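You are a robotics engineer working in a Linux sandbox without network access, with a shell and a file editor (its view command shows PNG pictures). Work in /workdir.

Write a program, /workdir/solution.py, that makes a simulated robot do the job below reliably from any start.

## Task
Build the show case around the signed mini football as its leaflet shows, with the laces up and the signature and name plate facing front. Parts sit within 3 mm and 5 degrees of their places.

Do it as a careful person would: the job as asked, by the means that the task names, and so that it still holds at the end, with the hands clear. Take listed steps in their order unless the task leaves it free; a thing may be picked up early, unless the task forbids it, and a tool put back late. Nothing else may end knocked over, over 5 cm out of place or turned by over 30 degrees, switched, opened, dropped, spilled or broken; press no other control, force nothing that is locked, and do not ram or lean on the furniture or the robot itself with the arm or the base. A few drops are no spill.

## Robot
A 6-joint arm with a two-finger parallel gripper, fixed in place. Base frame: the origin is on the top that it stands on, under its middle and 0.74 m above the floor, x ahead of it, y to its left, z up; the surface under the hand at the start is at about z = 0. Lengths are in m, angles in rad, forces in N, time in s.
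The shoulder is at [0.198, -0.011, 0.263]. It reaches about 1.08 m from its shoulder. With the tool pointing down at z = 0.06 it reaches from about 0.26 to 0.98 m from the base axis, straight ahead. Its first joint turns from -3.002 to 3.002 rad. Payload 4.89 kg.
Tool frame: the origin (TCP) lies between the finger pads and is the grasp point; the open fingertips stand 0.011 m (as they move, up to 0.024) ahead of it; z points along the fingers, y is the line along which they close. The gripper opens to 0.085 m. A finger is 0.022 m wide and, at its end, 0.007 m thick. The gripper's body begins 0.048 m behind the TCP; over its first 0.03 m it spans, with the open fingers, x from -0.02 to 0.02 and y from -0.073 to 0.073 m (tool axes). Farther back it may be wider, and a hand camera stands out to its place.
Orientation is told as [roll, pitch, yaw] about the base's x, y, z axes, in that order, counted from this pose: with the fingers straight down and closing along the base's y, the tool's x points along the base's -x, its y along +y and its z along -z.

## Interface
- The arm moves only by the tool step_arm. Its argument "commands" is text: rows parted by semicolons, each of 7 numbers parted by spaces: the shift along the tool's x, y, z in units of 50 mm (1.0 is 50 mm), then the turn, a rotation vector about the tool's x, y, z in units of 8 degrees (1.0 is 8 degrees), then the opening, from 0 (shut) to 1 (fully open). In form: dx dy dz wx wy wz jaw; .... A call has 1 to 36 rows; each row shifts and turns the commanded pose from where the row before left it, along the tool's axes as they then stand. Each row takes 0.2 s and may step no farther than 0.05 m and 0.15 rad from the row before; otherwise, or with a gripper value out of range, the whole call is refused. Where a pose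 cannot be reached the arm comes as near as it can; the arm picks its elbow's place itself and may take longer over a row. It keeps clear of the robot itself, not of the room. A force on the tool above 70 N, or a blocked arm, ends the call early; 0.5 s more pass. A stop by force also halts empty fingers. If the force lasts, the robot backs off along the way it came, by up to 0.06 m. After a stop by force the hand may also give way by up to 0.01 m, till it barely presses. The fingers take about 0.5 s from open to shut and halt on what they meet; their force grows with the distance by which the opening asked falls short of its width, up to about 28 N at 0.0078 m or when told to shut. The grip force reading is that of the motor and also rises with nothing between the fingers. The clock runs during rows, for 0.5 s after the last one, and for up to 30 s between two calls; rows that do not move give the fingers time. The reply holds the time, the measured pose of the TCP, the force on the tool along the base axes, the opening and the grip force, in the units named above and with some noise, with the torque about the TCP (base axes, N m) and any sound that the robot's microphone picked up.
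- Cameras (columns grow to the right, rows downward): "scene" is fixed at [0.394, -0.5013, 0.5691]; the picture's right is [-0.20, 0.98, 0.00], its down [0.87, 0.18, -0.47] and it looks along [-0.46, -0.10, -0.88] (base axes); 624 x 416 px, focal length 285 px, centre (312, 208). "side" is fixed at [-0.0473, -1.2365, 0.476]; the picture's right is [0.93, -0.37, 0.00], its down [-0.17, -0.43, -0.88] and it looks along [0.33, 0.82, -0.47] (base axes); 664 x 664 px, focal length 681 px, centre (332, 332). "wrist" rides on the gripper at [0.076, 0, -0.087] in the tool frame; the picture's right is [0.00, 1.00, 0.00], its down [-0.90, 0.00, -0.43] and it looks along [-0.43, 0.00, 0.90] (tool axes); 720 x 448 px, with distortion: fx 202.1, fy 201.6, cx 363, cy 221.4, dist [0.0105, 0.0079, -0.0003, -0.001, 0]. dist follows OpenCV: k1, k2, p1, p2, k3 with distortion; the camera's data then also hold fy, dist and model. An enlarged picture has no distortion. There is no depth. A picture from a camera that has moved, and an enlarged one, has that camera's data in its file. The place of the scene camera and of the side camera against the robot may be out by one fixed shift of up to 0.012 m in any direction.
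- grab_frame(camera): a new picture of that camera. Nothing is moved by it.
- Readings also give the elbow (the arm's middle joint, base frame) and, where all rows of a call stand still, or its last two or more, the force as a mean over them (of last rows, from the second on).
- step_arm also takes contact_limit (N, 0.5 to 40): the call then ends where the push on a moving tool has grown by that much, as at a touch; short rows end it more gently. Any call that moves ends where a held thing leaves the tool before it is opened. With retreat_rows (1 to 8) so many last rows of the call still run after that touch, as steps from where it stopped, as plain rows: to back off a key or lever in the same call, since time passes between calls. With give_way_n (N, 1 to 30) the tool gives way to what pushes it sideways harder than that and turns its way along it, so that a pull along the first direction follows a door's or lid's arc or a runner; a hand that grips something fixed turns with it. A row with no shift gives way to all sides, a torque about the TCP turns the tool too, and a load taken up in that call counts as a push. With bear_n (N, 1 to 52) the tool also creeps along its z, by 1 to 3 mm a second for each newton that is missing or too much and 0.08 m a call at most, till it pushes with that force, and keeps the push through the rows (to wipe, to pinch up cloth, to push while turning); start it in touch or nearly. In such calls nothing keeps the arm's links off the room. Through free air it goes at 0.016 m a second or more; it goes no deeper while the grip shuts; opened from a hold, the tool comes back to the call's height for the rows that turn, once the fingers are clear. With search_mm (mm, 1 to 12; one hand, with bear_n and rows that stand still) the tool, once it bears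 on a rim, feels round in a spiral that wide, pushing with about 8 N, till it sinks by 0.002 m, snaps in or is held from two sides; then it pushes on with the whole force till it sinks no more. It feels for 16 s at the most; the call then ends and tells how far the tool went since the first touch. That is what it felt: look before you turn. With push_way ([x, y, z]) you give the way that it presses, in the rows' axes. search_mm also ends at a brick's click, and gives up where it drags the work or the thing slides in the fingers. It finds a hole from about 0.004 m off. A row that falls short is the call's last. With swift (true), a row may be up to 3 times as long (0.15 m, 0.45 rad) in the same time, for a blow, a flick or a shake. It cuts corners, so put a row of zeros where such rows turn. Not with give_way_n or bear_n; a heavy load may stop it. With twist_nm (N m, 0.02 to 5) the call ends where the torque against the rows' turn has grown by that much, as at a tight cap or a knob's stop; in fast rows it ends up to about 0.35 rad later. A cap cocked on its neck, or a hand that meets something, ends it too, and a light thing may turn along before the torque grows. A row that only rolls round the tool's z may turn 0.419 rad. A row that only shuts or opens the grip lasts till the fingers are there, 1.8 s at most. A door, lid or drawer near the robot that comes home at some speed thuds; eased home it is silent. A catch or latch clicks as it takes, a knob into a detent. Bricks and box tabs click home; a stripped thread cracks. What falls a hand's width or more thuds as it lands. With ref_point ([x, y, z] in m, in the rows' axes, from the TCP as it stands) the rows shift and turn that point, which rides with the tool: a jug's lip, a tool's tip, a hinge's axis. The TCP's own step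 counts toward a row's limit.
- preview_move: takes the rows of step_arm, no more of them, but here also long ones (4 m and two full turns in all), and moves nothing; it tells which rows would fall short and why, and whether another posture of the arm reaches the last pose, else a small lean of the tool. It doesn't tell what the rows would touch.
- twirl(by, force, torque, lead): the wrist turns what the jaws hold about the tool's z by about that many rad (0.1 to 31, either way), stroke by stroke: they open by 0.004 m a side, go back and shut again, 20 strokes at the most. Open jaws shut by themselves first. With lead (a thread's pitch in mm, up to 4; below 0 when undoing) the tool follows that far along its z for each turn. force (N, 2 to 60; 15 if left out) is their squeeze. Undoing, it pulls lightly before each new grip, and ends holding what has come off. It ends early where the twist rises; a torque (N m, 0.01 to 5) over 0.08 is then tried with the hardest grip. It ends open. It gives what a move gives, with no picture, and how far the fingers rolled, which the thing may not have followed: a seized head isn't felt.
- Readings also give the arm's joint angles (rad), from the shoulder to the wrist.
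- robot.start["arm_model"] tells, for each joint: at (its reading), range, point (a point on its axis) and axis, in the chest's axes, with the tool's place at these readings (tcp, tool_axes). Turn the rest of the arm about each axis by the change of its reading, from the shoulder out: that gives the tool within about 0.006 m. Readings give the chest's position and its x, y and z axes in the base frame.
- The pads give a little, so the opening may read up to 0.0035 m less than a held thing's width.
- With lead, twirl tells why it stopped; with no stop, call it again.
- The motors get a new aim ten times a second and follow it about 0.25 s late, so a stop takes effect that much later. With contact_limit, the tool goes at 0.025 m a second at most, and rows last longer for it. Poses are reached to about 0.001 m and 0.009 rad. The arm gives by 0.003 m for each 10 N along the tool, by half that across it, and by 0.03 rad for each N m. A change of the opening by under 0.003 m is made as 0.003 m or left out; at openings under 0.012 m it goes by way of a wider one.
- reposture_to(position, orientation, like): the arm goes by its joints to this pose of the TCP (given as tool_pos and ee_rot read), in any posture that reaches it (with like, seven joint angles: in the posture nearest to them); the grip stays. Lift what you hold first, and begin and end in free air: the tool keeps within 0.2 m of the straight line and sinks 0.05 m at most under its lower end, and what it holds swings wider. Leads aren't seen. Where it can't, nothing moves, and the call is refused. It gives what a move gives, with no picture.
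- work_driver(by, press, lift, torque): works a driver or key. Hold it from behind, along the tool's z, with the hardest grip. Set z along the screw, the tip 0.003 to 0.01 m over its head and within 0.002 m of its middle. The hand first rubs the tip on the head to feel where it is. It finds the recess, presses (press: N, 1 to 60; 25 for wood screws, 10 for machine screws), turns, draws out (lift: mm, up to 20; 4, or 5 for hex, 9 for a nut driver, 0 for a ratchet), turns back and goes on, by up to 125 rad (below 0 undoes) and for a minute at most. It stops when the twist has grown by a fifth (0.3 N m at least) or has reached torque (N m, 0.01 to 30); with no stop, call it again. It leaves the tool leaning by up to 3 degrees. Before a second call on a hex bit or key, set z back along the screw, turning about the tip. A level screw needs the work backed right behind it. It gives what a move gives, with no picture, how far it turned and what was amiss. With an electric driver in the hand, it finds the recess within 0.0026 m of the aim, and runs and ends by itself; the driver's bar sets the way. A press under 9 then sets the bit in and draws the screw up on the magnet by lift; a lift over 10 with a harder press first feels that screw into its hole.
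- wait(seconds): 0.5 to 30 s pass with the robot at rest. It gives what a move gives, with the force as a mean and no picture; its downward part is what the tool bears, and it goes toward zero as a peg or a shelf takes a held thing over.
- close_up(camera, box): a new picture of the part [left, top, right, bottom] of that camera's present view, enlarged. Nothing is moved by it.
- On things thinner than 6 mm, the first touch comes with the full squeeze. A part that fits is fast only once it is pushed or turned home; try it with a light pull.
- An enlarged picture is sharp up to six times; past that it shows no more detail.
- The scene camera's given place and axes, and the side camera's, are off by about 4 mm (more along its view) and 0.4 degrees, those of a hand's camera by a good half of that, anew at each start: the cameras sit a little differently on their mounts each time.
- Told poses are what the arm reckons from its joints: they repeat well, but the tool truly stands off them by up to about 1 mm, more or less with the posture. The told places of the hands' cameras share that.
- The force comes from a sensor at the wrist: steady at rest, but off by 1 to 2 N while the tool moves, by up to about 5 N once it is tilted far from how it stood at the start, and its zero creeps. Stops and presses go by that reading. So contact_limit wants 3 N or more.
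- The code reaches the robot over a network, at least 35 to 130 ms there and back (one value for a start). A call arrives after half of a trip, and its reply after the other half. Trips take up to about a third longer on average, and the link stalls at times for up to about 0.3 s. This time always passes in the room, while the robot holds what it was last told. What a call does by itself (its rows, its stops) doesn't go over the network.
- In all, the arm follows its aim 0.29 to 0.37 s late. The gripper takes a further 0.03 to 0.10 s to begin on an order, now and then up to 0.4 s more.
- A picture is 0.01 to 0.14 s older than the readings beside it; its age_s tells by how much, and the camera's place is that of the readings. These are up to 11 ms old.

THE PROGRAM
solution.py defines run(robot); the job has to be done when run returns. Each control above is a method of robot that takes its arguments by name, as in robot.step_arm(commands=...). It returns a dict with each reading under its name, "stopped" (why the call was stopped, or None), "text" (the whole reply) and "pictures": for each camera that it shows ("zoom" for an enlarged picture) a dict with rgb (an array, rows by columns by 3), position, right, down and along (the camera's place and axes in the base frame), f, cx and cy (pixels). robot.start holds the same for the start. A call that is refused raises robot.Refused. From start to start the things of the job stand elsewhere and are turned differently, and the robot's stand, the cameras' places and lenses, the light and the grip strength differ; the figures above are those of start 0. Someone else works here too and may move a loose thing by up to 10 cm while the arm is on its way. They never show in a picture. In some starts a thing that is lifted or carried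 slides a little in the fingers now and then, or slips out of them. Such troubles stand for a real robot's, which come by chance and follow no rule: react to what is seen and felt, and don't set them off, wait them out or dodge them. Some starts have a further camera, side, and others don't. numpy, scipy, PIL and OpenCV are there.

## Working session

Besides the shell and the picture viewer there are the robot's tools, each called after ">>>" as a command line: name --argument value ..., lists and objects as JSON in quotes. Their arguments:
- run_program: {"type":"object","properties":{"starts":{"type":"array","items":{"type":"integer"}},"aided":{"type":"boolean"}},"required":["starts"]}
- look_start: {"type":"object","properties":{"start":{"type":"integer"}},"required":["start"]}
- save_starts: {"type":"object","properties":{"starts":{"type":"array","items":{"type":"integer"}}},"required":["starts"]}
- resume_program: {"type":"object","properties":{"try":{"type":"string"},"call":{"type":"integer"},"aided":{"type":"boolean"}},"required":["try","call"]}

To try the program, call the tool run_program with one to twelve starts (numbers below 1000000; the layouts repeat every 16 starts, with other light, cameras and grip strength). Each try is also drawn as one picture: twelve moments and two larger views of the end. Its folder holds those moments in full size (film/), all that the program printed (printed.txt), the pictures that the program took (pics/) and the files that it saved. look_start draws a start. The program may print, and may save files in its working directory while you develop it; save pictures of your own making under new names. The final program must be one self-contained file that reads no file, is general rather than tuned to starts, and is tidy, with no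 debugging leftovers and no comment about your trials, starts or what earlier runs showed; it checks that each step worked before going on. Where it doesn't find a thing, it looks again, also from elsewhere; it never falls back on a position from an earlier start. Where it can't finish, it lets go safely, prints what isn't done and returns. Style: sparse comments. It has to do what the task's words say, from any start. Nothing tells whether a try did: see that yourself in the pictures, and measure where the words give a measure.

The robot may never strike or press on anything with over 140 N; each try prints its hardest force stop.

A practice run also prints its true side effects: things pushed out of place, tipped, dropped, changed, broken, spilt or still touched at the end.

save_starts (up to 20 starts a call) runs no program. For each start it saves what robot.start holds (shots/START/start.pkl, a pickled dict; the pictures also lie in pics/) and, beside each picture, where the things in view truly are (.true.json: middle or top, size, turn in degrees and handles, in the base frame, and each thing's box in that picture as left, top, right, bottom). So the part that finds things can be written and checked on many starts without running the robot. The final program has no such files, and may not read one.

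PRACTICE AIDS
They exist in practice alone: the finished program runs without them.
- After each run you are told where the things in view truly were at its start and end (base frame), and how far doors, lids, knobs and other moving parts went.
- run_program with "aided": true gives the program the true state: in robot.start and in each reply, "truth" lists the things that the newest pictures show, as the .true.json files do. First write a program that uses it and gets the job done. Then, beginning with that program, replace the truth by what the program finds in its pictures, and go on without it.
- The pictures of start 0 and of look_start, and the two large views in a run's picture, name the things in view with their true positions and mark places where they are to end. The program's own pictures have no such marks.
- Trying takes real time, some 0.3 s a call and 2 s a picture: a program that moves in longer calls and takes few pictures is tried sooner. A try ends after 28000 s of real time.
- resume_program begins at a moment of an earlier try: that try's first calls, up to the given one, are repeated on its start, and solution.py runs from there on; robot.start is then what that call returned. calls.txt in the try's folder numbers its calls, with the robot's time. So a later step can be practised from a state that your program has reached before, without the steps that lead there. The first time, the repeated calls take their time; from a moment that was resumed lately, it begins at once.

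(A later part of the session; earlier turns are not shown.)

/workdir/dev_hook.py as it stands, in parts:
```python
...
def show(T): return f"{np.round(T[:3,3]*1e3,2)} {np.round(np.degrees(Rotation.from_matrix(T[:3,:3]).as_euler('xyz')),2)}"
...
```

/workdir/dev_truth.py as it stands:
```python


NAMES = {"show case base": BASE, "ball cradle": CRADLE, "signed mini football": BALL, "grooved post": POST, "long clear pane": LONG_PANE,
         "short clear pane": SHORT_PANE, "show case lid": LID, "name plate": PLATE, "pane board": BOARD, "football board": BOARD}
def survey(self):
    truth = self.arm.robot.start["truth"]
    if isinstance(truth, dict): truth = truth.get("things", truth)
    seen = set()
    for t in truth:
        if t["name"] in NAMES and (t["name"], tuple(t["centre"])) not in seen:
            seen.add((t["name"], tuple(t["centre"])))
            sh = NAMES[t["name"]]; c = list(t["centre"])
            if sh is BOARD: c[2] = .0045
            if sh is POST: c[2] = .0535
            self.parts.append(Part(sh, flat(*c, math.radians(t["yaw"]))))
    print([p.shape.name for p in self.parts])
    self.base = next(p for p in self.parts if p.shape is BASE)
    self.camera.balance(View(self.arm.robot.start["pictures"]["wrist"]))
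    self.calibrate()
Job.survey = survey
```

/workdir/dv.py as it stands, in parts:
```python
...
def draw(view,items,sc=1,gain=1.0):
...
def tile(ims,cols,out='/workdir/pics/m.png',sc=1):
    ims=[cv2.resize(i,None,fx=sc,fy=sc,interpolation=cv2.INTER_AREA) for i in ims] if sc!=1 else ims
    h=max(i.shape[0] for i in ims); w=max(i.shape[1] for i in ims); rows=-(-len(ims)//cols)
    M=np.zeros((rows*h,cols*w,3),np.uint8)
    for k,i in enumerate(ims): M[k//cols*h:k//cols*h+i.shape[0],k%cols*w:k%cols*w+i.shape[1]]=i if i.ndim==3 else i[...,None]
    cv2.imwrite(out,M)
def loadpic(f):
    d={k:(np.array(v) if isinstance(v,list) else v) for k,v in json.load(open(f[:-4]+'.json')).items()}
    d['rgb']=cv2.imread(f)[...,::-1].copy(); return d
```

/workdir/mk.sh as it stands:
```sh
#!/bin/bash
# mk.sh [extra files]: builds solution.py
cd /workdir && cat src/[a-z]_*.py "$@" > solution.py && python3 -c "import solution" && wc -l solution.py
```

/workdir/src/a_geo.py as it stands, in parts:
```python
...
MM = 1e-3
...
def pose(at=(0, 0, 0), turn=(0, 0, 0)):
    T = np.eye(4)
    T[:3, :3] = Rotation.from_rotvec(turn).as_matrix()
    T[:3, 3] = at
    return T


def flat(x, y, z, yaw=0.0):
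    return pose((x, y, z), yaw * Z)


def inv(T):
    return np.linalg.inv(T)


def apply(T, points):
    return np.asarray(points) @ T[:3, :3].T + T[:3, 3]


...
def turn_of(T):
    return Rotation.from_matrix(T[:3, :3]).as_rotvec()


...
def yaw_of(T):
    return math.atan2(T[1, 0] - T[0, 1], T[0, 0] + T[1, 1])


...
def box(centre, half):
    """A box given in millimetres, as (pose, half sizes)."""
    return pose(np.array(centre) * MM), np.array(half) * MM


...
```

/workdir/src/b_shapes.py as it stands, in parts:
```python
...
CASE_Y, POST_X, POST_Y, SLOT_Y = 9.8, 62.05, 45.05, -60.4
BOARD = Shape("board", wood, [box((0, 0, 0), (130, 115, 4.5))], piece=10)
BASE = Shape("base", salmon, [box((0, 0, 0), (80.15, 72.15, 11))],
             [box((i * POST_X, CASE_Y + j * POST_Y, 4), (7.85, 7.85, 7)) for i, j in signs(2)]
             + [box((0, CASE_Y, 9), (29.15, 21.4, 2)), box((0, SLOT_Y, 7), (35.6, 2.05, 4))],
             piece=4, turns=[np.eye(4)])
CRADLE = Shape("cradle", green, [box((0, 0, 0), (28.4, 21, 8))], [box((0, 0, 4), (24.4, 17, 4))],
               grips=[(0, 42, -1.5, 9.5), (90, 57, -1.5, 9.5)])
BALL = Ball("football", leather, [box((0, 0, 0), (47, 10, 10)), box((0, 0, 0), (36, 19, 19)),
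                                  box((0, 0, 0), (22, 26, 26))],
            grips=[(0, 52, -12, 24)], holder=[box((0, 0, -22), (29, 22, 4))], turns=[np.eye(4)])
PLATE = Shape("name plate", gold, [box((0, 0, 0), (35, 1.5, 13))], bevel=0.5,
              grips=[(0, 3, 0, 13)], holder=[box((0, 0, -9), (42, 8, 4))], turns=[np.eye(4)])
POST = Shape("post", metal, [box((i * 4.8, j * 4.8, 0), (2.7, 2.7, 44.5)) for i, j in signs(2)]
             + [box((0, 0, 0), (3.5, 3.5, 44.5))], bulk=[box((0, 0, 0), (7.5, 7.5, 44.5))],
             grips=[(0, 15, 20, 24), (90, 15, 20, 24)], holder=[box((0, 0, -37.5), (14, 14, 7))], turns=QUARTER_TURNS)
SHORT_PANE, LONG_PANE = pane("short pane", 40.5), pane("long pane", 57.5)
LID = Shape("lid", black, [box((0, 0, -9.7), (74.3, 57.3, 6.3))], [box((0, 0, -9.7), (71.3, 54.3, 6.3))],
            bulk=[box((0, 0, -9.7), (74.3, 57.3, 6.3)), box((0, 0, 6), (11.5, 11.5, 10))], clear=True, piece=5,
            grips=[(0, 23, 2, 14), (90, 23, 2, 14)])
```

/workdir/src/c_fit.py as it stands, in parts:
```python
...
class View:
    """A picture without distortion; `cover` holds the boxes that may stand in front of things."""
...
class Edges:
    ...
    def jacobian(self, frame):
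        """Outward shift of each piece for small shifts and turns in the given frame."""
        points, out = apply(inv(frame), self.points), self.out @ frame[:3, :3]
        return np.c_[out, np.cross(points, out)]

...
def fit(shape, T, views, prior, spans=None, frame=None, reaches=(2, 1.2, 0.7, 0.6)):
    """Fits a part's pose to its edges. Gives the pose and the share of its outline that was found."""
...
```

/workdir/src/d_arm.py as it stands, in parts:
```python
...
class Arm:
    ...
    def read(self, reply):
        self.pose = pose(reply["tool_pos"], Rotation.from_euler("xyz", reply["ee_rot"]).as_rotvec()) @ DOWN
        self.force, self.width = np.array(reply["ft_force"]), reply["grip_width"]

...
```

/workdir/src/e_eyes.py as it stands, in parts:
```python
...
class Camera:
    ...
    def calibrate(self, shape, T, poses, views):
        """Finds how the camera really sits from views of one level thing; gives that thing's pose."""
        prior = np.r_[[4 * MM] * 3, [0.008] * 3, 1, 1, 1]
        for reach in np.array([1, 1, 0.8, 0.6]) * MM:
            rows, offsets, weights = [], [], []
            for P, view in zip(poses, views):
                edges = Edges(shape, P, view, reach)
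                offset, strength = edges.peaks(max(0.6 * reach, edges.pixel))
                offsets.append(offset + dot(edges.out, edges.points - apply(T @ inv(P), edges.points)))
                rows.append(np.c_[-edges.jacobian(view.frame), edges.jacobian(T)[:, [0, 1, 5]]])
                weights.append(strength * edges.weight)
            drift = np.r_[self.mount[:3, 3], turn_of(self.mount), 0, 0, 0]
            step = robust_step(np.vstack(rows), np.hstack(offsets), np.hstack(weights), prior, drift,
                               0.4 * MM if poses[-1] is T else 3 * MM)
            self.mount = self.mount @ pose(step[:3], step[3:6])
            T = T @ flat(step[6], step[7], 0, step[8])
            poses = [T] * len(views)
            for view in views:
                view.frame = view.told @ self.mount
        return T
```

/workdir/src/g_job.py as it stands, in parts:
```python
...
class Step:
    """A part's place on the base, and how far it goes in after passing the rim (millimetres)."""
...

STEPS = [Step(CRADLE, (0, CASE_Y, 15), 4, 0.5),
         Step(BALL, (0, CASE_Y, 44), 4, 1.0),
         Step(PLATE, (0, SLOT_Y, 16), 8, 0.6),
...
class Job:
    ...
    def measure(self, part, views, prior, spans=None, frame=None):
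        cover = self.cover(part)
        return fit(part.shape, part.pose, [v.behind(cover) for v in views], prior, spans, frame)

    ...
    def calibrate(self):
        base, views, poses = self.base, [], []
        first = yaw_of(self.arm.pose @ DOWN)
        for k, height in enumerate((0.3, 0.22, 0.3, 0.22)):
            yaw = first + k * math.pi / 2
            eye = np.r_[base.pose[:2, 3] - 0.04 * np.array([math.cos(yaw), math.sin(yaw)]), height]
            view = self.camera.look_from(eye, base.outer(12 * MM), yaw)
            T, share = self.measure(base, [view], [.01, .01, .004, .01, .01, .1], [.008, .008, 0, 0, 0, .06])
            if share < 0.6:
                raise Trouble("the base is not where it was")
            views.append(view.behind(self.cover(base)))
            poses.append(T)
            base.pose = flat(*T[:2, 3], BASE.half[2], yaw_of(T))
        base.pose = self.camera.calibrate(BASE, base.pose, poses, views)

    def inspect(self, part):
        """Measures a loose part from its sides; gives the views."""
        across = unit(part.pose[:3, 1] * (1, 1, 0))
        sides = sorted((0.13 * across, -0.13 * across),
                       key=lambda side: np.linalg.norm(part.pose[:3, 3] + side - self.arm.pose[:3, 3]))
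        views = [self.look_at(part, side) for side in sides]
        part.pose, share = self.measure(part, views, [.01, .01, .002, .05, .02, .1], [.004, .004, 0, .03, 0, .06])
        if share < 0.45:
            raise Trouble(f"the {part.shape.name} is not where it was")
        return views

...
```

```bash
cd /workdir; head -c 4200 runs/010_start0/printed.txt; ls runs/010_start0 runs/010_start0/pics | head -40
cat > ov.py <<'EOF'
# ov.py run fit-numbers...: overlays of logged fits
from dv import *
SH={s.name:s for s in (BOARD,BASE,CRADLE,BALL,PLATE,POST,SHORT_PANE,LONG_PANE,LID)}
def rundir(r): return sorted(glob.glob(f'/workdir/runs/{int(r):03d}_*'))[0]
def load(r): return pickle.load(open(rundir(r)+'/dev.pkl','rb'))
def views(r,f):
    out=[]
    for v in f['views']:
        w=View(loadpic(glob.glob(f"{rundir(r)}/pics/{v['id']:03d}_*.png")[0]),v['gains'],cover=v['cover']); w.frame=v['frame']; out.append(w)
    return out
if __name__=='__main__':
    r=sys.argv[1]; D=load(r); ims=[]
    for n in sys.argv[2:]:
        f=D['fits'][int(n)]
        for w in views(r,f):
            im=draw(w,[(SH[f['shape']],f['T'])],gain=1.2); cv2.putText(im,f"{n} {f['who']} {f['share']:.2f}",(4,16),0,.6,(0,255,255),1); ims.append(im)
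    tile(ims,3 if len(ims)>4 else 2,sc=.8 if len(ims)>4 else 1)
EOF
python3 ov.py 10 5 6 7 10 11 12 15 16
```

```text
['base', 'cradle', 'football', 'post', 'post', 'post', 'post', 'long pane', 'short pane', 'short pane', 'long pane', 'lid', 'name plate', 'board']
  fit0 c3 calibrate base 1.00 by [ 1.84 -1.36  1.12] [-0.04 -0.08  0.3 ] -> [ 202.6  -513.81   12.12] [ -0.04  -0.08 -90.7 ]
  fit1 c6 calibrate base 0.97 by [0.1  2.36 1.57] [-0.14  0.07  0.02] -> [ 204.97 -513.95   12.57] [ -0.14   0.07 -90.68]
  fit2 c9 calibrate base 0.99 by [-2.58 -0.2   1.44] [ 0.12 -0.06 -0.04] -> [ 204.8  -511.36   12.44] [  0.12  -0.06 -90.72]
  fit3 c12 calibrate base 0.98 by [ 0.39 -2.52  1.69] [-0.22 -0.09 -0.02] -> [ 202.27 -511.72   12.69] [ -0.22  -0.09 -90.74]
  fit4 c18 inspect cradle 0.60 by [-0.7  -0.65  0.12] [-0.1  -0.11  0.27] -> [ 233.55 -334.16   17.12] [  -0.1    -0.11 -104.73]
  fit5 c21 take cradle 0.78 by [ 0.89  1.28 -0.01] [-0.01 -0.04  0.07] -> [ 234.57 -335.35   17.1 ] [  -0.11   -0.15 -104.66]
  grip c23 0.0 -> 42.0 27.6 [0.3 0.1 0.4] tool [ 234.4 -335.1   37.8] [  -0.17   -0.29 -104.56] t 32.6
  fit6 c26 measure_held cradle 0.88 by [0.23 0.69 0.17] [-0.16 -0.09 -0.32] -> [ 214.91 -512.38   50.83] [  0.04  -0.17 -89.81]
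  fit7 c27 measure_base base 0.94 by [0.21 0.88 0.25] [-0.   -0.   -0.01] -> [ 204.64 -512.81   11.25] [ -0.    -0.   -90.16]
  settle 8 calls, off [-0.03  0.18 -0.12] max 0.24 tilt [1.  0.7 1.9]
  feel c41 6.5 -> False went 6.6 [(0.4, 0.0, -0.1), (0.2, -0.3, -0.1), (0.9, 0.0, 0.2), (0.6, 0.0, 0.1)]
  feel c45 14.0 -> True went 2.7 [(0.6, 0.2, -0.3), (0.4, 0.0, 0.0), (1.0, 0.4, 2.1), (0.9, 1.9, 6.6)]
seated cradle [ 0.03  9.75 13.58] [-0.02 -0.11 -0.11] [0.9 1.9 6.6]
  grip c46 52.0 -> 52.0 0.0 [0.4 0.2 0.2] tool [ 213.7 -512.9   45.7] [ -0.17  -0.11 -90.58] t 62.1
  fit8 c48 measure_base base 0.93 by [-0.18 -0.04  0.03] [-0.   -0.    0.05] -> [ 204.6  -512.63   11.27] [ -0.    -0.   -90.11]
  fit9 c49 put cradle 0.99 by [-0.27  0.01  0.09] [-0.16 -0.68 -0.1 ] -> [ 214.4  -512.6    24.92] [ -0.18  -0.8  -90.37]
left cradle [-0.05  9.8  13.65] [-0.18 -0.79 -0.26] 0.9865349436163592
  fit10 c55 inspect football 0.58 by [ 1.57 -0.89  0.67] [ 0.57 -2.85  2.1 ] -> [ 366.11 -330.57   35.67] [  0.57  -2.85 -87.9 ]
  fit11 c58 take football 0.44 by [-0.7   1.43 -0.07] [-0.01  0.01 -1.01] -> [ 367.52 -329.82   35.58] [  0.61  -2.83 -88.92]
  grip c60 0.0 -> 52.0 28.0 [0.4 0.1 0.1] tool [ 367.4 -330.1   44.9] [  0.17  -2.69 -88.64] t 78.2
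  fit12 c63 measure_held football 0.40 by [-0.22  0.8  -0.01] [-0.18  0.02  0.56] -> [ 215.25 -512.42   78.71] [  0.3   -0.23 -90.75]
  fit13 c64 measure_base base 0.91 by [ 0.12 -0.18  0.02] [-0.  -0.  -0.1] -> [ 204.42 -512.74   11.29] [ -0.   -0.  -90.2]
  settle 2 calls, off [ 0.36 -0.17  0.23] max 0.42 tilt [2.  5.2 0.5]
  feel c72 6.5 -> False went 6.9 [(0.6, 0.1, -1.0), (0.1, 0.0, -0.9), (0.4, 0.2, -0.5), (0.3, 0.1, -0.5)]
  feel c75 14.0 -> True went 2.1 [(0.3, 0.1, -0.5), (0.0, -0.2, -0.5), (0.1, -0.4, 1.2), (0.0, 0.4, 5.4)]
seated football [-0.06 10.42 43.22] [ 0.3  -0.23 -0.03] [0.  0.4 5.4]
  grip c76 62.0 -> 62.4 0.0 [ 0.3 -0.2  0.2] tool [ 214.  -513.2   63.9] [  0.11  -0.11 -89.67] t 98.6
  fit14 c78 measure_base base 0.99 by [ 0.08  0.07 -0.04] [-0.   -0.    0.06] -> [ 204.49 -512.83   11.25] [ -0.    -0.   -90.14]
  fit15 c79 put football 0.64 by [-1.57 -0.65  0.31] [-0.    0.5   0.08] -> [ 214.2  -511.14   54.81] [  0.29   0.26 -90.15]
left football [-1.71  9.7  43.56] [ 0.29  0.27 -0.  ] 0.6368454068625273
  fit16 c85 inspect name plate 0.84 by [ 2.07 -0.12 -1.62] [-0.09  0.06  0.52] -> [ 364.88 -196.07   20.38] [ -0.09   0.06 -89.48]
Traceback (most recent call last):
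  File "solution.py", line 919, in run
    try: _run(Spy(robot))
         ~~~~^^^^^^^^^^^^
  File "solution.py", line 841, in run
    Job(robot).build()
    ~~~~~~~~~~~~~~~~^^
  File "solution.py", line 835, in build
    self.put(part, step, *self.take(part, step))
                          ~~~~~~~~~^^^^^^^^^^^^
  File "solution.py", line 765, in take
    grasp, width, place = self.choose_grasp(part, step)
                          ~~~~~~~~~~~~~~~~~^^^^^^^^^^^^
  File "solution.py", line 759, in choose_grasp
    raise Trouble(f"no way to grip the {part.shape.name}")
<run_path>.Trouble: no way to grip the nruns/010_start0:
calls.txt
dev.pkl
film
film.png
pics
printed.txt
solution.py

runs/010_start0/pics:
000_scene.json
000_scene.png
000_side.json
000_side.png
000_wrist.json
000_wrist.png
003_zoom.json
003_zoom.png
007_zoom.json
007_zoom.png
011_zoom.json
011_zoom.png
014_zoom.json
014_zoom.png
018_zoom.json
018_zoom.png
022_zoom.json
022_zoom.png
025_zoom.json
025_zoom.png
032_zoom.json
032_zoom.png
033_zoom.json
033_zoom.png
058_zoom.json
058_zoom.png
059_zoom.json
059_zoom.png
063_zoom.json
063_zoom.pngTraceback (most recent call last):
  File "/workdir/ov.py", line 15, in <module>
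    for w in views(r,f):
             ~~~~~^^^^^
  File "/workdir/ov.py", line 9, in views
    w=View(loadpic(glob.glob(f"{rundir(r)}/pics/{v['id']:03d}_*.png")[0]),v['gains'],cover=v['cover']); w.frame=v['frame']; out.append(w)
                   ~~~~~~~~~~~~~~~~~~~~~~~~~~~~~~~~~~~~~~~~~~~~~~~~~~^^^
IndexError: list index out of range
```

View /workdir/pics/m.png

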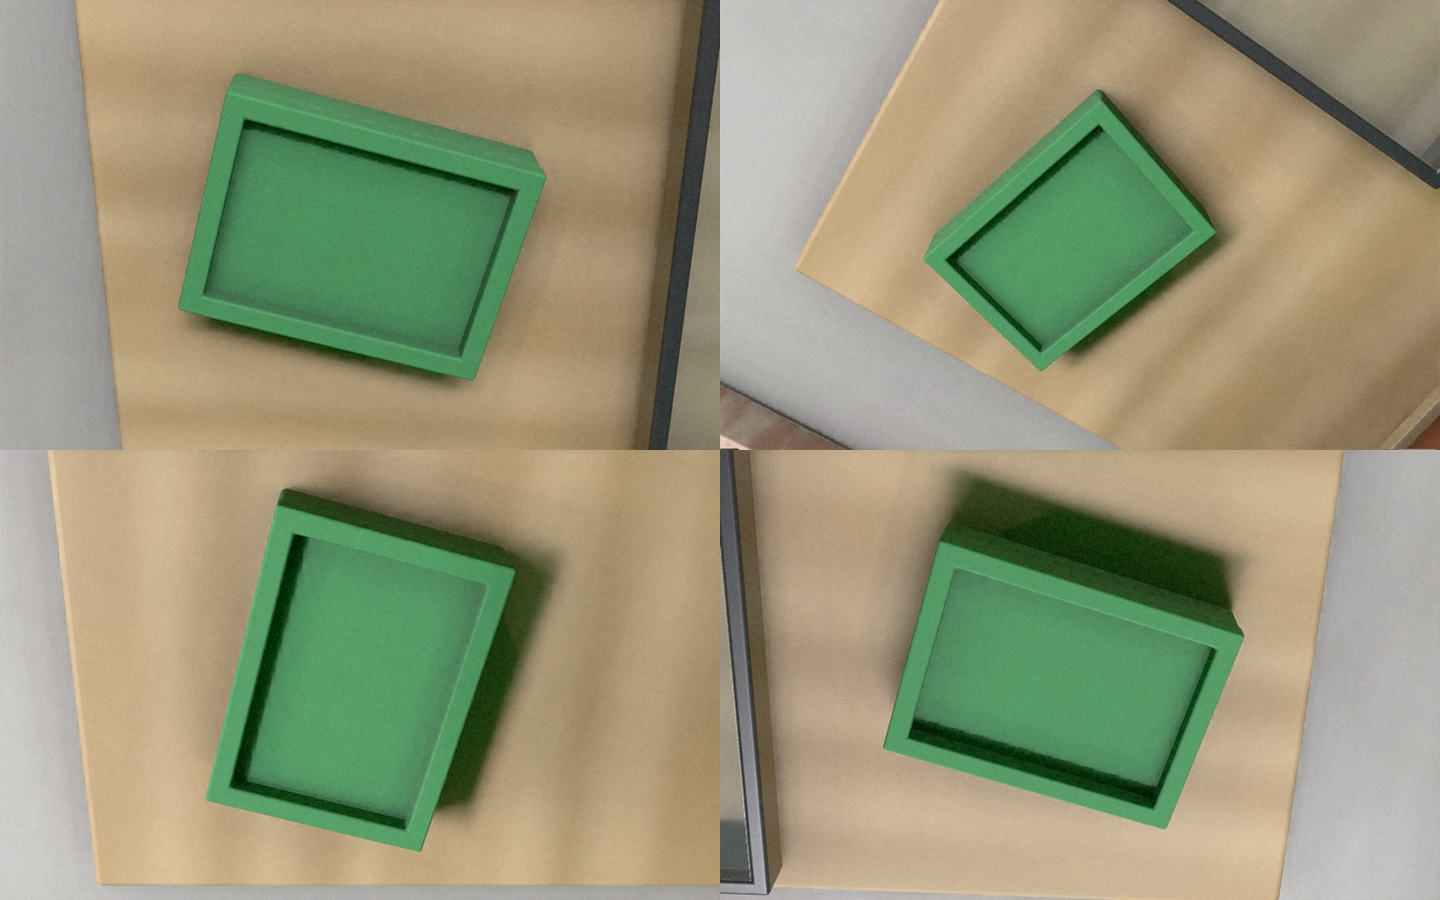

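```bash
cd /workdir && python3 - <<'EOF'
s=open('ov.py').read()
s=s.replace('''glob.glob(f"{rundir(r)}/pics/{v['id']:03d}_*.png")[0]''','''zooms(r)[ids(r).index(v['id'])]''')
s=s.replace("def views(r,f):","""import functools
@functools.cache
def zooms(r): return sorted(glob.glob(f"{rundir(r)}/pics/*_zoom.png"),key=lambda f:int(os.path.basename(f).split('_')[0]))
@functools.cache
def ids(r): return [int(l.split()[0]) for l in open(rundir(r)+'/calls.txt') if 'close_up' in l]
def views(r,f):""")
open('ov.py','w').write(s)
EOF
python3 ov.py 10 4 5 6 7 10 11 12 15 16
```

```text
(no output)
```

View /workdir/pics/m.png

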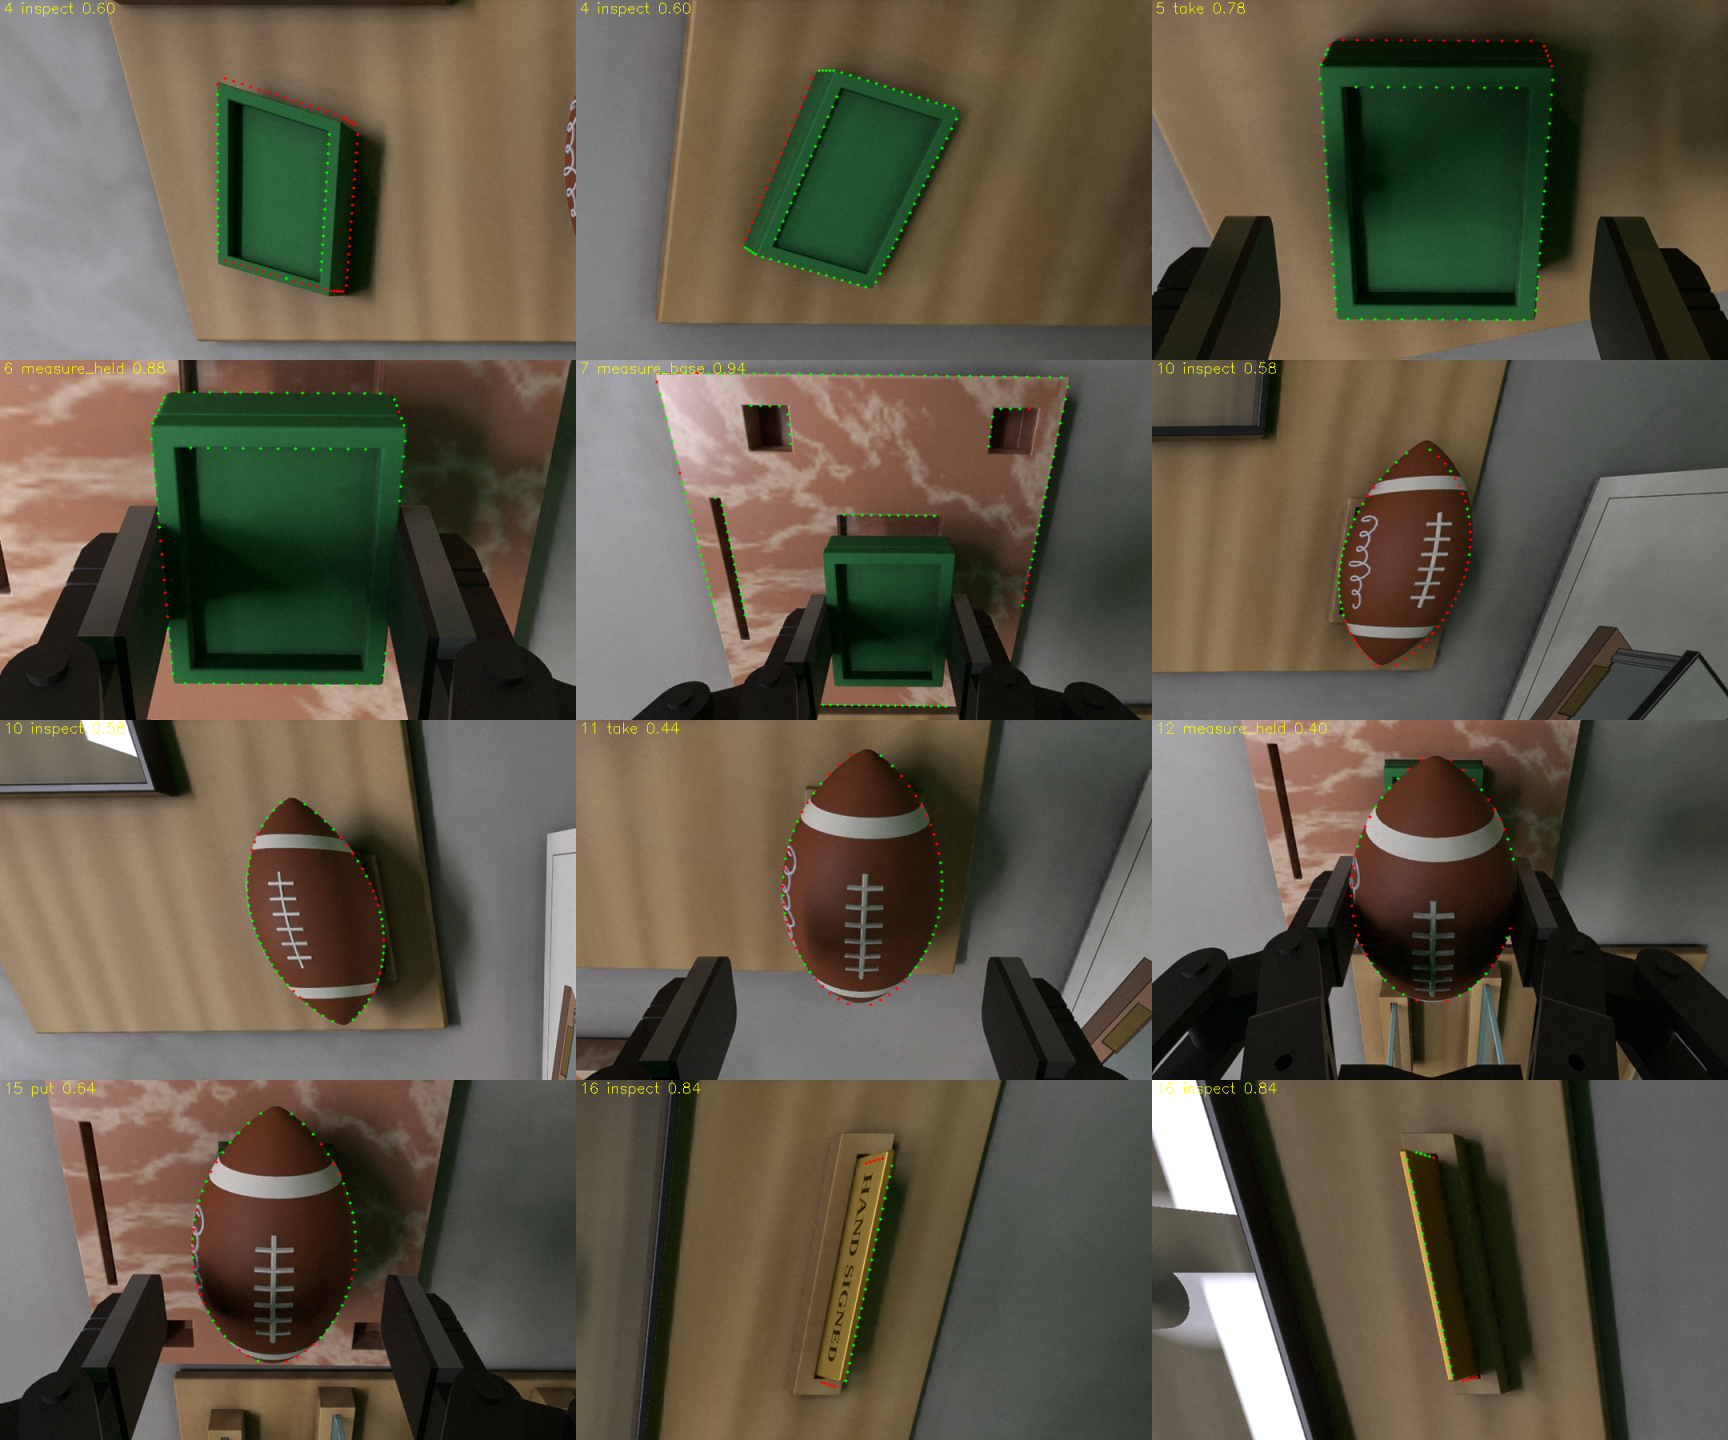

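```bash
cd /workdir && python3 - <<'EOF'
s=open('src/g_job.py').read()
s=s.replace('''        for k, height in enumerate((0.3, 0.22, 0.3, 0.22)):
            yaw = first + k * math.pi / 2
            eye = np.r_[base.pose[:2, 3] - 0.04 * np.array([math.cos(yaw), math.sin(yaw)]), height]
''','''        for k, height in enumerate((0.3, 0.3, 0.22, 0.3, 0.22, 0.22)):
            yaw = first + k * math.tau / 6
            eye = apply(flat(*base.pose[:2, 3], 0, yaw), (-0.04, 0.08 * (-1) ** k, height))
''')
s=s.replace('''        part.pose, share = self.measure(part, views, [.01, .01, .002, .05, .02, .1], [.004, .004, 0, .03, 0, .06])
''','''        prior = [.01, .01, .0003, .03, .005, .1] if part.holder else [.01, .01, .005, .2, .2, .1]
        part.pose, share = self.measure(part, views, prior, [.004, .004, 0, .03, 0, .06])
''')
s=s.replace("Step(CRADLE, (0, CASE_Y, 15), 4, 0.5)","Step(CRADLE, (0, CASE_Y, 14), 5, 0.5)").replace("Step(BALL, (0, CASE_Y, 44), 4, 1.0)","Step(BALL, (0, CASE_Y, 43.4), 4, 1.0)")
open('src/g_job.py','w').write(s)
s=open('src/e_eyes.py').read()
s=s.replace("prior = np.r_[[4 * MM] * 3, [0.008] * 3, 1, 1, 1]","prior = np.r_[[4 * MM] * 3, [0.008] * 3, 1, 1, 1e-6, 0.002, 0.002, 1]")
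s=s.replace("edges.jacobian(T)[:, [0, 1, 5]]]","edges.jacobian(T)]")
s=s.replace("drift = np.r_[self.mount[:3, 3], turn_of(self.mount), 0, 0, 0]","drift = np.r_[self.mount[:3, 3], turn_of(self.mount), np.zeros(6)]")
s=s.replace("T = T @ flat(step[6], step[7], 0, step[8])","T = T @ pose(step[6:9], step[9:])")
open('src/e_eyes.py','w').write(s)
s=open('src/b_shapes.py').read()
s=s.replace('''[box((0, 0, 0), (47, 10, 10)), box((0, 0, 0), (36, 19, 19)),
                                  box((0, 0, 0), (22, 26, 26))],''','''[box((0, 0, 0), half) for half in ((46, 8, 8), (33, 17, 17), (22, 26, 12), (22, 12, 26))],''')
open('src/b_shapes.py','w').write(s)
EOF
./mk.sh dev_truth.py dev_hook.py
```

```text
923 solution.py
```

>>> run_program --starts '[0]' --aided true

```text
start 0: the program ran to its end; ended at 102 s after 87 calls; force stops 0; side effects: case cradle is still touched; picture: runs/011_start0/film.png
truly, at the start (base frame, m): show case base middle [0.204, -0.512, 0.011], turned -91.0 degrees; ball cradle middle [0.234, -0.335, 0.017], turned -105.0 degrees; signed mini football middle [0.367, -0.329, 0.035], turned -90.0 degrees; grooved post middle [0.225, -0.785, 0.054], turned -90.0 degrees; grooved post middle [0.225, -0.847, 0.054], turned -90.0 degrees; grooved post middle [0.325, -0.785, 0.054], turned -90.0 degrees; grooved post middle [0.325, -0.847, 0.054], turned -90.0 degrees; long clear pane middle [0.364, -0.683, 0.046], turned -90.0 degrees; short clear pane middle [0.19, -0.683, 0.046], turned -90.0 degrees; short clear pane middle [0.306, -0.683, 0.046], turned -90.0 degrees; long clear pane middle [0.248, -0.683, 0.046], turned -90.0 degrees; show case lid middle [0.243, -0.203, 0.025], turned -90.0 degrees; name plate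 middle [0.365, -0.194, 0.022], turned -90.0 degrees; pane board middle [0.275, -0.745, 0.012], turned -90.0 degrees; leaflet middle [0.55, -0.51, 0.133], turned -95.0 degrees
truly, at the end (base frame, m): show case base middle [0.204, -0.512, 0.011], turned -91.0 degrees; ball cradle middle [0.216, -0.513, 0.032], turned -91.0 degrees; signed mini football middle [0.367, -0.329, 0.035], turned -90.0 degrees; grooved post middle [0.225, -0.785, 0.054], turned -90.0 degrees; grooved post middle [0.225, -0.847, 0.054], turned -90.0 degrees; grooved post middle [0.325, -0.785, 0.054], turned -90.0 degrees; grooved post middle [0.325, -0.847, 0.054], turned -90.0 degrees; long clear pane middle [0.364, -0.683, 0.046], turned -90.0 degrees; short clear pane middle [0.19, -0.683, 0.046], turned -90.0 degrees; short clear pane middle [0.306, -0.683, 0.046], turned -90.0 degrees; long clear pane middle [0.248, -0.683, 0.046], turned -90.0 degrees; show case lid middle [0.243, -0.203, 0.025], turned -90.0 degrees; name plate middle [0.365, -0.194, 0.022], turned -90.0 degrees; pane board middle [0.275, -0.745, 0.012], turned -90.0 degrees; football board middle [0.295, -0.254, 0.009], turned -90.0 degrees; leaflet middle [0.55, -0.51, 0.133], turned -95.0 degrees
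.   -0.   -0.05] -> [ 203.74 -512.19   11.27] [ -0.13  -0.04 -90.53]
  settle 7 calls, off [ 0.09 -0.12  0.47] max 0.25 tilt [ 2.2  1.1 -3. ]
  feel c50 7.0 -> True went 1.0 [(0.2, 0.3, -0.2), (0.6, 0.1, -0.2), (0.0, 0.6, 4.5)]
  fit12 c52 measure_held cradle 0.41 by [-0.01  0.28  0.1 ] [-0.17  0.04  0.06] -> [ 213.65 -512.15   36.62] [ -0.1   -0.05 -90.42]
  fit13 c53 measure_base base 0.85 by [-0.08  0.15 -0.25] [ 0.   -0.    0.02] -> [ 203.89 -512.11   11.02] [ -0.13  -0.04 -90.51]
  settle 0 calls, off [0.04 0.16 0.52] max 0.21 tilt [-0.8  0.5 -1.5]
  feel c56 7.0 -> True went 1.2 [(0.4, -0.3, -0.4), (0.4, 0.3, 1.0), (-0.2, 1.0, 5.2)]
  fit14 c58 measure_held cradle 0.38 by [-0.11 -0.24  0.06] [0.02 0.07 0.02] -> [ 213.63 -512.3    36.66] [ -0.17  -0.08 -90.44]
  fit15 c59 measure_base base 0.86 by [ 0.05 -0.    0.01] [ 0.   -0.    0.03] -> [ 203.88 -512.16   11.02] [ -0.13  -0.04 -90.48]
  settle 3 calls, off [ 0.06 -0.07 -0.04] max 0.14 tilt [ 0.6 -2.7  1.4]
  feel c65 7.0 -> True went 0.7 [(-0.1, 0.1, -0.6), (0.3, 0.2, 1.7), (-0.5, 0.5, 5.2)]
  fit16 c67 measure_held cradle 0.50 by [-0.22  0.03  0.22] [-0.4   0.24  0.13] -> [ 213.64 -512.13   36.36] [ -0.52   0.32 -90.69]
  fit17 c68 measure_base base 0.87 by [-0.04  0.14  0.08] [ 0.   -0.   -0.02] -> [ 204.02 -512.13   11.1 ] [ -0.13  -0.04 -90.5 ]
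  settle 7 calls, off [ 0.28 -0.08 -0.44] max 0.31 tilt [ 0.7  2.1 -0.6]
  feel c78 7.0 -> True went 0.5 [(0.0, 0.4, -0.2), (-0.2, 0.4, 1.7), (-0.6, 0.9, 5.3)]
  fit18 c80 measure_held cradle 0.61 by [ 0.07 -0.41  0.43] [ 0.48  0.28 -0.05] -> [ 213.84 -512.57   35.82] [ -0.29  -0.56 -90.42]
  fit19 c81 measure_base base 0.84 by [ 0.17 -0.03 -0.  ] [ 0.   -0.   -0.02] -> [ 203.99 -512.3    11.09] [ -0.13  -0.04 -90.52]
  settle 1 calls, off [ 0.04 -0.18 -0.47] max 0.23 tilt [-0.8  2.2 -1.8]
  feel c86 7.0 -> True went 1.3 [(0.2, 0.0, -0.7), (0.4, 0.0, -0.5), (-0.1, 0.3, 1.6), (-0.2, 0.9, 5.2)]
Traceback (most recent call last):
  File "solution.py", line 919, in run
    try: _run(Spy(robot))
         ~~~~^^^^^^^^^^^^
  File "solution.py", line 841, in run
    Job(robot).build()
    ~~~~~~~~~~~~~~~~^^
  File "solution.py", line 835, in build
    self.put(part, step, *self.take(part, step))
    ~~~~~~~~^^^^^^^^^^^^^^^^^^^^^^^^^^^^^^^^^^^^
  File "solution.py", line 820, in put
    raise Trouble(f"the {part.shape.name} does not go in")
<run_path>.Trouble: the cradle does not go in
mount [ 1.45 -0.1   1.78] [-0.1   0.03 -0.19] gains [0.88 0.88 0.94] calls 87
```

```bash
cd /workdir && head -c 2800 runs/011_start0/printed.txt; python3 ov.py 11 6 7 8 9 10 11 12 18
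```

```text
['base', 'cradle', 'football', 'post', 'post', 'post', 'post', 'long pane', 'short pane', 'short pane', 'long pane', 'lid', 'name plate', 'board']
  fit0 c3 calibrate base 1.00 by [ 2.14 -1.53  1.09] [-0.07 -0.2   0.28] -> [ 202.44 -514.11   12.09] [ -0.07  -0.2  -90.72]
  fit1 c6 calibrate base 0.98 by [-0.13  1.91  1.22] [-0.02  0.18  0.01] -> [ 204.35 -514.     12.22] [ -0.02   0.18 -90.7 ]
  fit2 c10 calibrate base 0.95 by [-0.9   1.42  1.23] [-0.04  0.05  0.02] -> [ 205.78 -513.12   12.23] [ -0.04   0.05 -90.68]
  fit3 c13 calibrate base 0.96 by [-1.55 -1.11  1.15] [-0.16 -0.21  0.01] -> [ 204.7  -511.56   12.15] [ -0.16  -0.21 -90.67]
  fit4 c16 calibrate base 0.69 by [-0.93 -3.27  0.4 ] [ 1.58 -0.08 -0.01] -> [ 201.44 -510.6    11.4 ] [  1.58  -0.08 -90.69]
  fit5 c19 calibrate base 0.99 by [2.27 0.96 1.4 ] [-0.2   0.02 -0.03] -> [ 202.37 -512.88   12.4 ] [ -0.2    0.02 -90.72]
  fit6 c25 inspect cradle 0.67 by [-0.18 -0.23 -0.12] [ 0.05 -0.18 -0.13] -> [ 233.82 -334.77   16.88] [   0.05   -0.18 -105.13]
  fit7 c28 take cradle 1.00 by [-0.23  0.06  0.06] [ 0.21  0.   -0.04] -> [ 233.94 -334.57   16.94] [   0.26   -0.18 -105.17]
  grip c30 0.0 -> 56.8 27.9 [0.4 0.4 0.1] tool [ 234.  -334.8   35.4] [ -0.17  -0.11 -15.41] t 42.8
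  fit8 c33 measure_held cradle 0.49 by [1.45 0.84 0.72] [-0.43  0.22 -0.13] -> [ 212.3  -511.54   50.53] [ -0.48   0.31 -90.39]
  fit9 c34 measure_base base 0.91 by [-0.33  0.19  0.21] [ 0.   -0.    0.02] -> [ 204.07 -512.26   11.21] [ -0.13  -0.04 -90.48]
  settle 0 calls, off [-0.18  0.05 -0.28] max 0.19 tilt [0.9 3.9 0.3]
  feel c37 7.0 -> True went 0.4 [(0.0, 0.5, -0.3), (0.0, 1.1, 2.0), (0.1, 2.1, 5.3)]
  fit10 c39 measure_held cradle 0.36 by [ 0.88 -0.28  0.6 ] [ 0.07 -0.02 -0.32] -> [ 212.6  -512.28   35.71] [  0.11  -0.17 -90.19]
  fit11 c40 measure_base base 0.84 by [-0.06 -0.33  0.06] [ 0.   -0.   -0.05] -> [ 203.74 -512.19   11.27] [ -0.13  -0.04 -90.53]
  settle 7 calls, off [ 0.09 -0.12  0.47] max 0.25 tilt [ 2.2  1.1 -3. ]
  feel c50 7.0 -> True went 1.0 [(0.2, 0.3, -0.2), (0.6, 0.1, -0.2), (0.0, 0.6, 4.5)]
  fit12 c52 measure_held cradle 0.41 by [-0.01  0.28  0.1 ] [-0.17  0.04  0.06] -> [ 213.65 -512.15   36.62] [ -0.1   -0.05 -90.42]
  fit13 c53 measure_base base 0.85 by [-0.08  0.15 -0.25] [ 0.   -0.    0.02] -> [ 203.89 -512.11   11.02] [ -0.13  -0.04 -90.51]
  settle 0 calls, off [0.04 0.16 0.52] max 0.21 tilt [-0.8  0.5 -1.5]
  feel c56 7.0 -> True went 1.2 [(0.4, -0.3, -0.4), (0.4, 0.3, 1.0), (-0.2, 1.0, 5.2)]
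  fit14 c58 measure_held cradle 0.38 by [-0.11 -0.24  0.06] [0.02 0.07 0.02] -> [ 213.63 -512.3    36.66] [ -0.17  -0.08 -90.44]
  fit15 c59 measure_base base 0.86 by [ 0.05 -0.    0.01] [ 0.   -0.    0.03] -> [ 203.88 -512.16   11.02] [ -0.13  -0.04 -90.48]
  settle 3 calls, off [ 0.06 -0.07 -
```

View /workdir/pics/m.png

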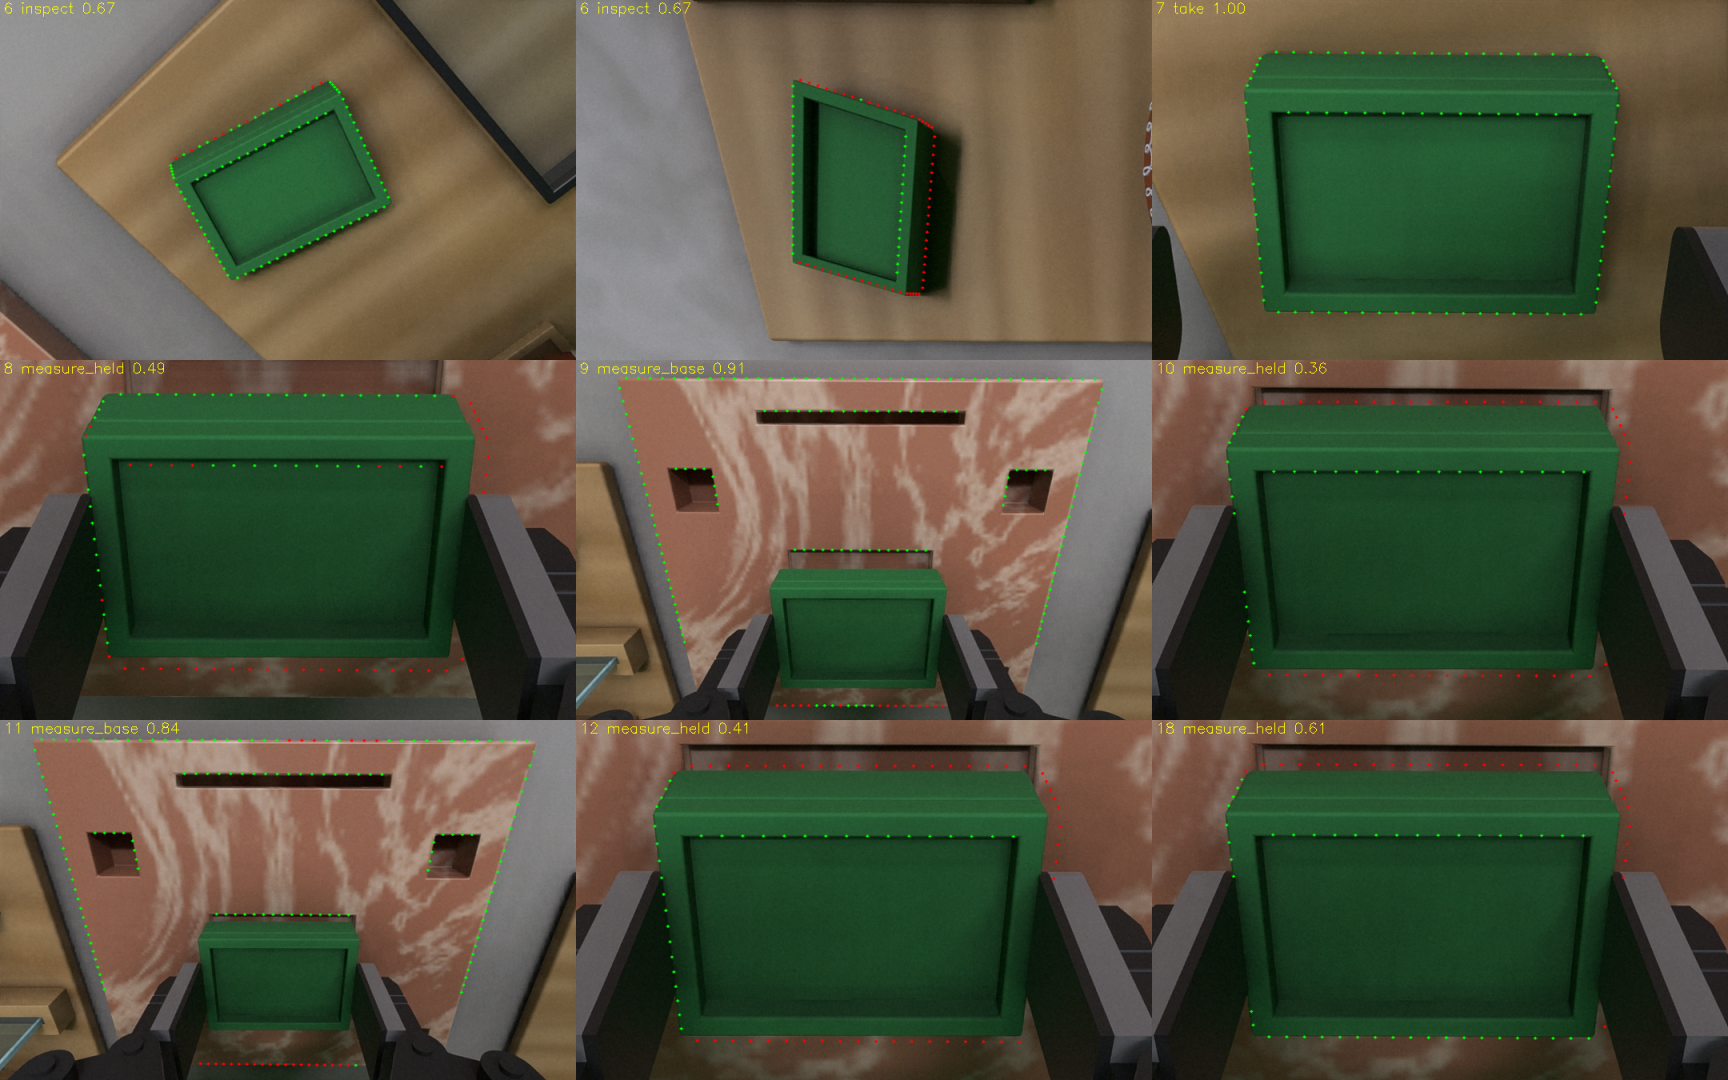

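```bash
cd /workdir && cat > t5.py <<'EOF'
from ov import *
r=11; D=load(r)
class Fake: pass
cam=Camera.__new__(Camera)
for spans,reaches in (([.008,.008,0,0,0,.06],(2,1.2,.7,.6)),([.008,.008,.003,0,0,.06],(2,1.2,.7,.6)),([.008,.008,0,0,0,.06],(3,3,2,1.2,.7,.6))):
    vs=[];ps=[]
    for f in D['fits'][:6]:
        v=views(r,f)[0]; v.frame=v.told
        T,s=fit(BASE,f['T0'],[v],f['prior'],spans,reaches=reaches); vs.append(v); ps.append(T); print(round(s,2),end=' ')
    cam.mount=np.eye(4); T=flat(*T[:2,3],.011,yaw_of(T))
    for it in range(3):
        T=cam.calibrate(BASE,T,ps,vs); ps=[T]*6
        print(show(T),show(cam.mount))
    for v in vs:
        R,s=fit(BASE,T,[v],[.003,.003,.0002,1e-4,1e-4,.02]); print('    ',show(inv(T)@R),round(s,2))
EOF
python3 t5.py
```

```text
1.0 0.98 0.95 0.96 0.69 0.99 [ 203.88 -512.59   11.  ] [ -0.13  -0.04 -90.51] [ 1.45 -0.1   1.78] [-0.1   0.03 -0.19]
[ 203.88 -512.59   11.  ] [ -0.13  -0.04 -90.51] [ 1.45 -0.09  1.78] [-0.1   0.03 -0.19]
[ 203.88 -512.59   11.  ] [ -0.13  -0.04 -90.51] [ 1.45 -0.09  1.78] [-0.1   0.03 -0.19]
     [ 0.23  0.01 -0.19] [ 0.   -0.   -0.02] 0.99
     [-0.04 -0.14 -0.26] [0.   0.   0.02] 0.98
     [-0.28  0.15 -0.09] [ 0.    0.   -0.02] 0.94
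     [ 0.24 -0.11 -0.3 ] [-0.   -0.    0.03] 0.96
     [-0.02  0.03  0.06] [-0.   -0.    0.01] 0.89
     [-0.12  0.1  -0.18] [-0.   -0.   -0.02] 0.99
1.0 0.98 0.96 0.96 0.89 0.99 [ 203.88 -512.59   11.  ] [ -0.13  -0.04 -90.51] [ 1.45 -0.09  1.78] [-0.1   0.03 -0.19]
[ 203.88 -512.59   11.  ] [ -0.13  -0.04 -90.51] [ 1.45 -0.09  1.78] [-0.1   0.03 -0.19]
[ 203.88 -512.59   11.  ] [ -0.13  -0.04 -90.51] [ 1.45 -0.09  1.78] [-0.1   0.03 -0.19]
     [ 0.23  0.01 -0.19] [ 0.   -0.   -0.02] 0.99
     [-0.04 -0.14 -0.26] [0.   0.   0.02] 0.98
     [-0.28  0.15 -0.09] [ 0.    0.   -0.02] 0.94
     [ 0.24 -0.11 -0.3 ] [-0.   -0.    0.03] 0.96
     [-0.02  0.03  0.06] [-0.   -0.    0.01] 0.89
     [-0.12  0.1  -0.18] [-0.   -0.   -0.02] 0.99
1.0 0.98 0.96 0.96 0.69 0.99 [ 203.88 -512.59   11.  ] [ -0.13  -0.04 -90.51] [ 1.45 -0.1   1.78] [-0.11  0.03 -0.19]
[ 203.88 -512.59   11.  ] [ -0.13  -0.04 -90.51] [ 1.45 -0.09  1.78] [-0.1   0.03 -0.19]
[ 203.88 -512.59   11.  ] [ -0.13  -0.04 -90.51] [ 1.45 -0.09  1.78] [-0.1   0.03 -0.19]
     [ 0.23  0.01 -0.19] [ 0.   -0.   -0.02] 0.99
     [-0.04 -0.14 -0.26] [0.   0.   0.02] 0.98
     [-0.28  0.15 -0.09] [ 0.    0.   -0.02] 0.94
     [ 0.24 -0.11 -0.3 ] [-0.   -0.    0.03] 0.96
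     [-0.02  0.03  0.06] [-0.   -0.    0.01] 0.89
     [-0.12  0.1  -0.18] [-0.   -0.   -0.02] 0.99
```

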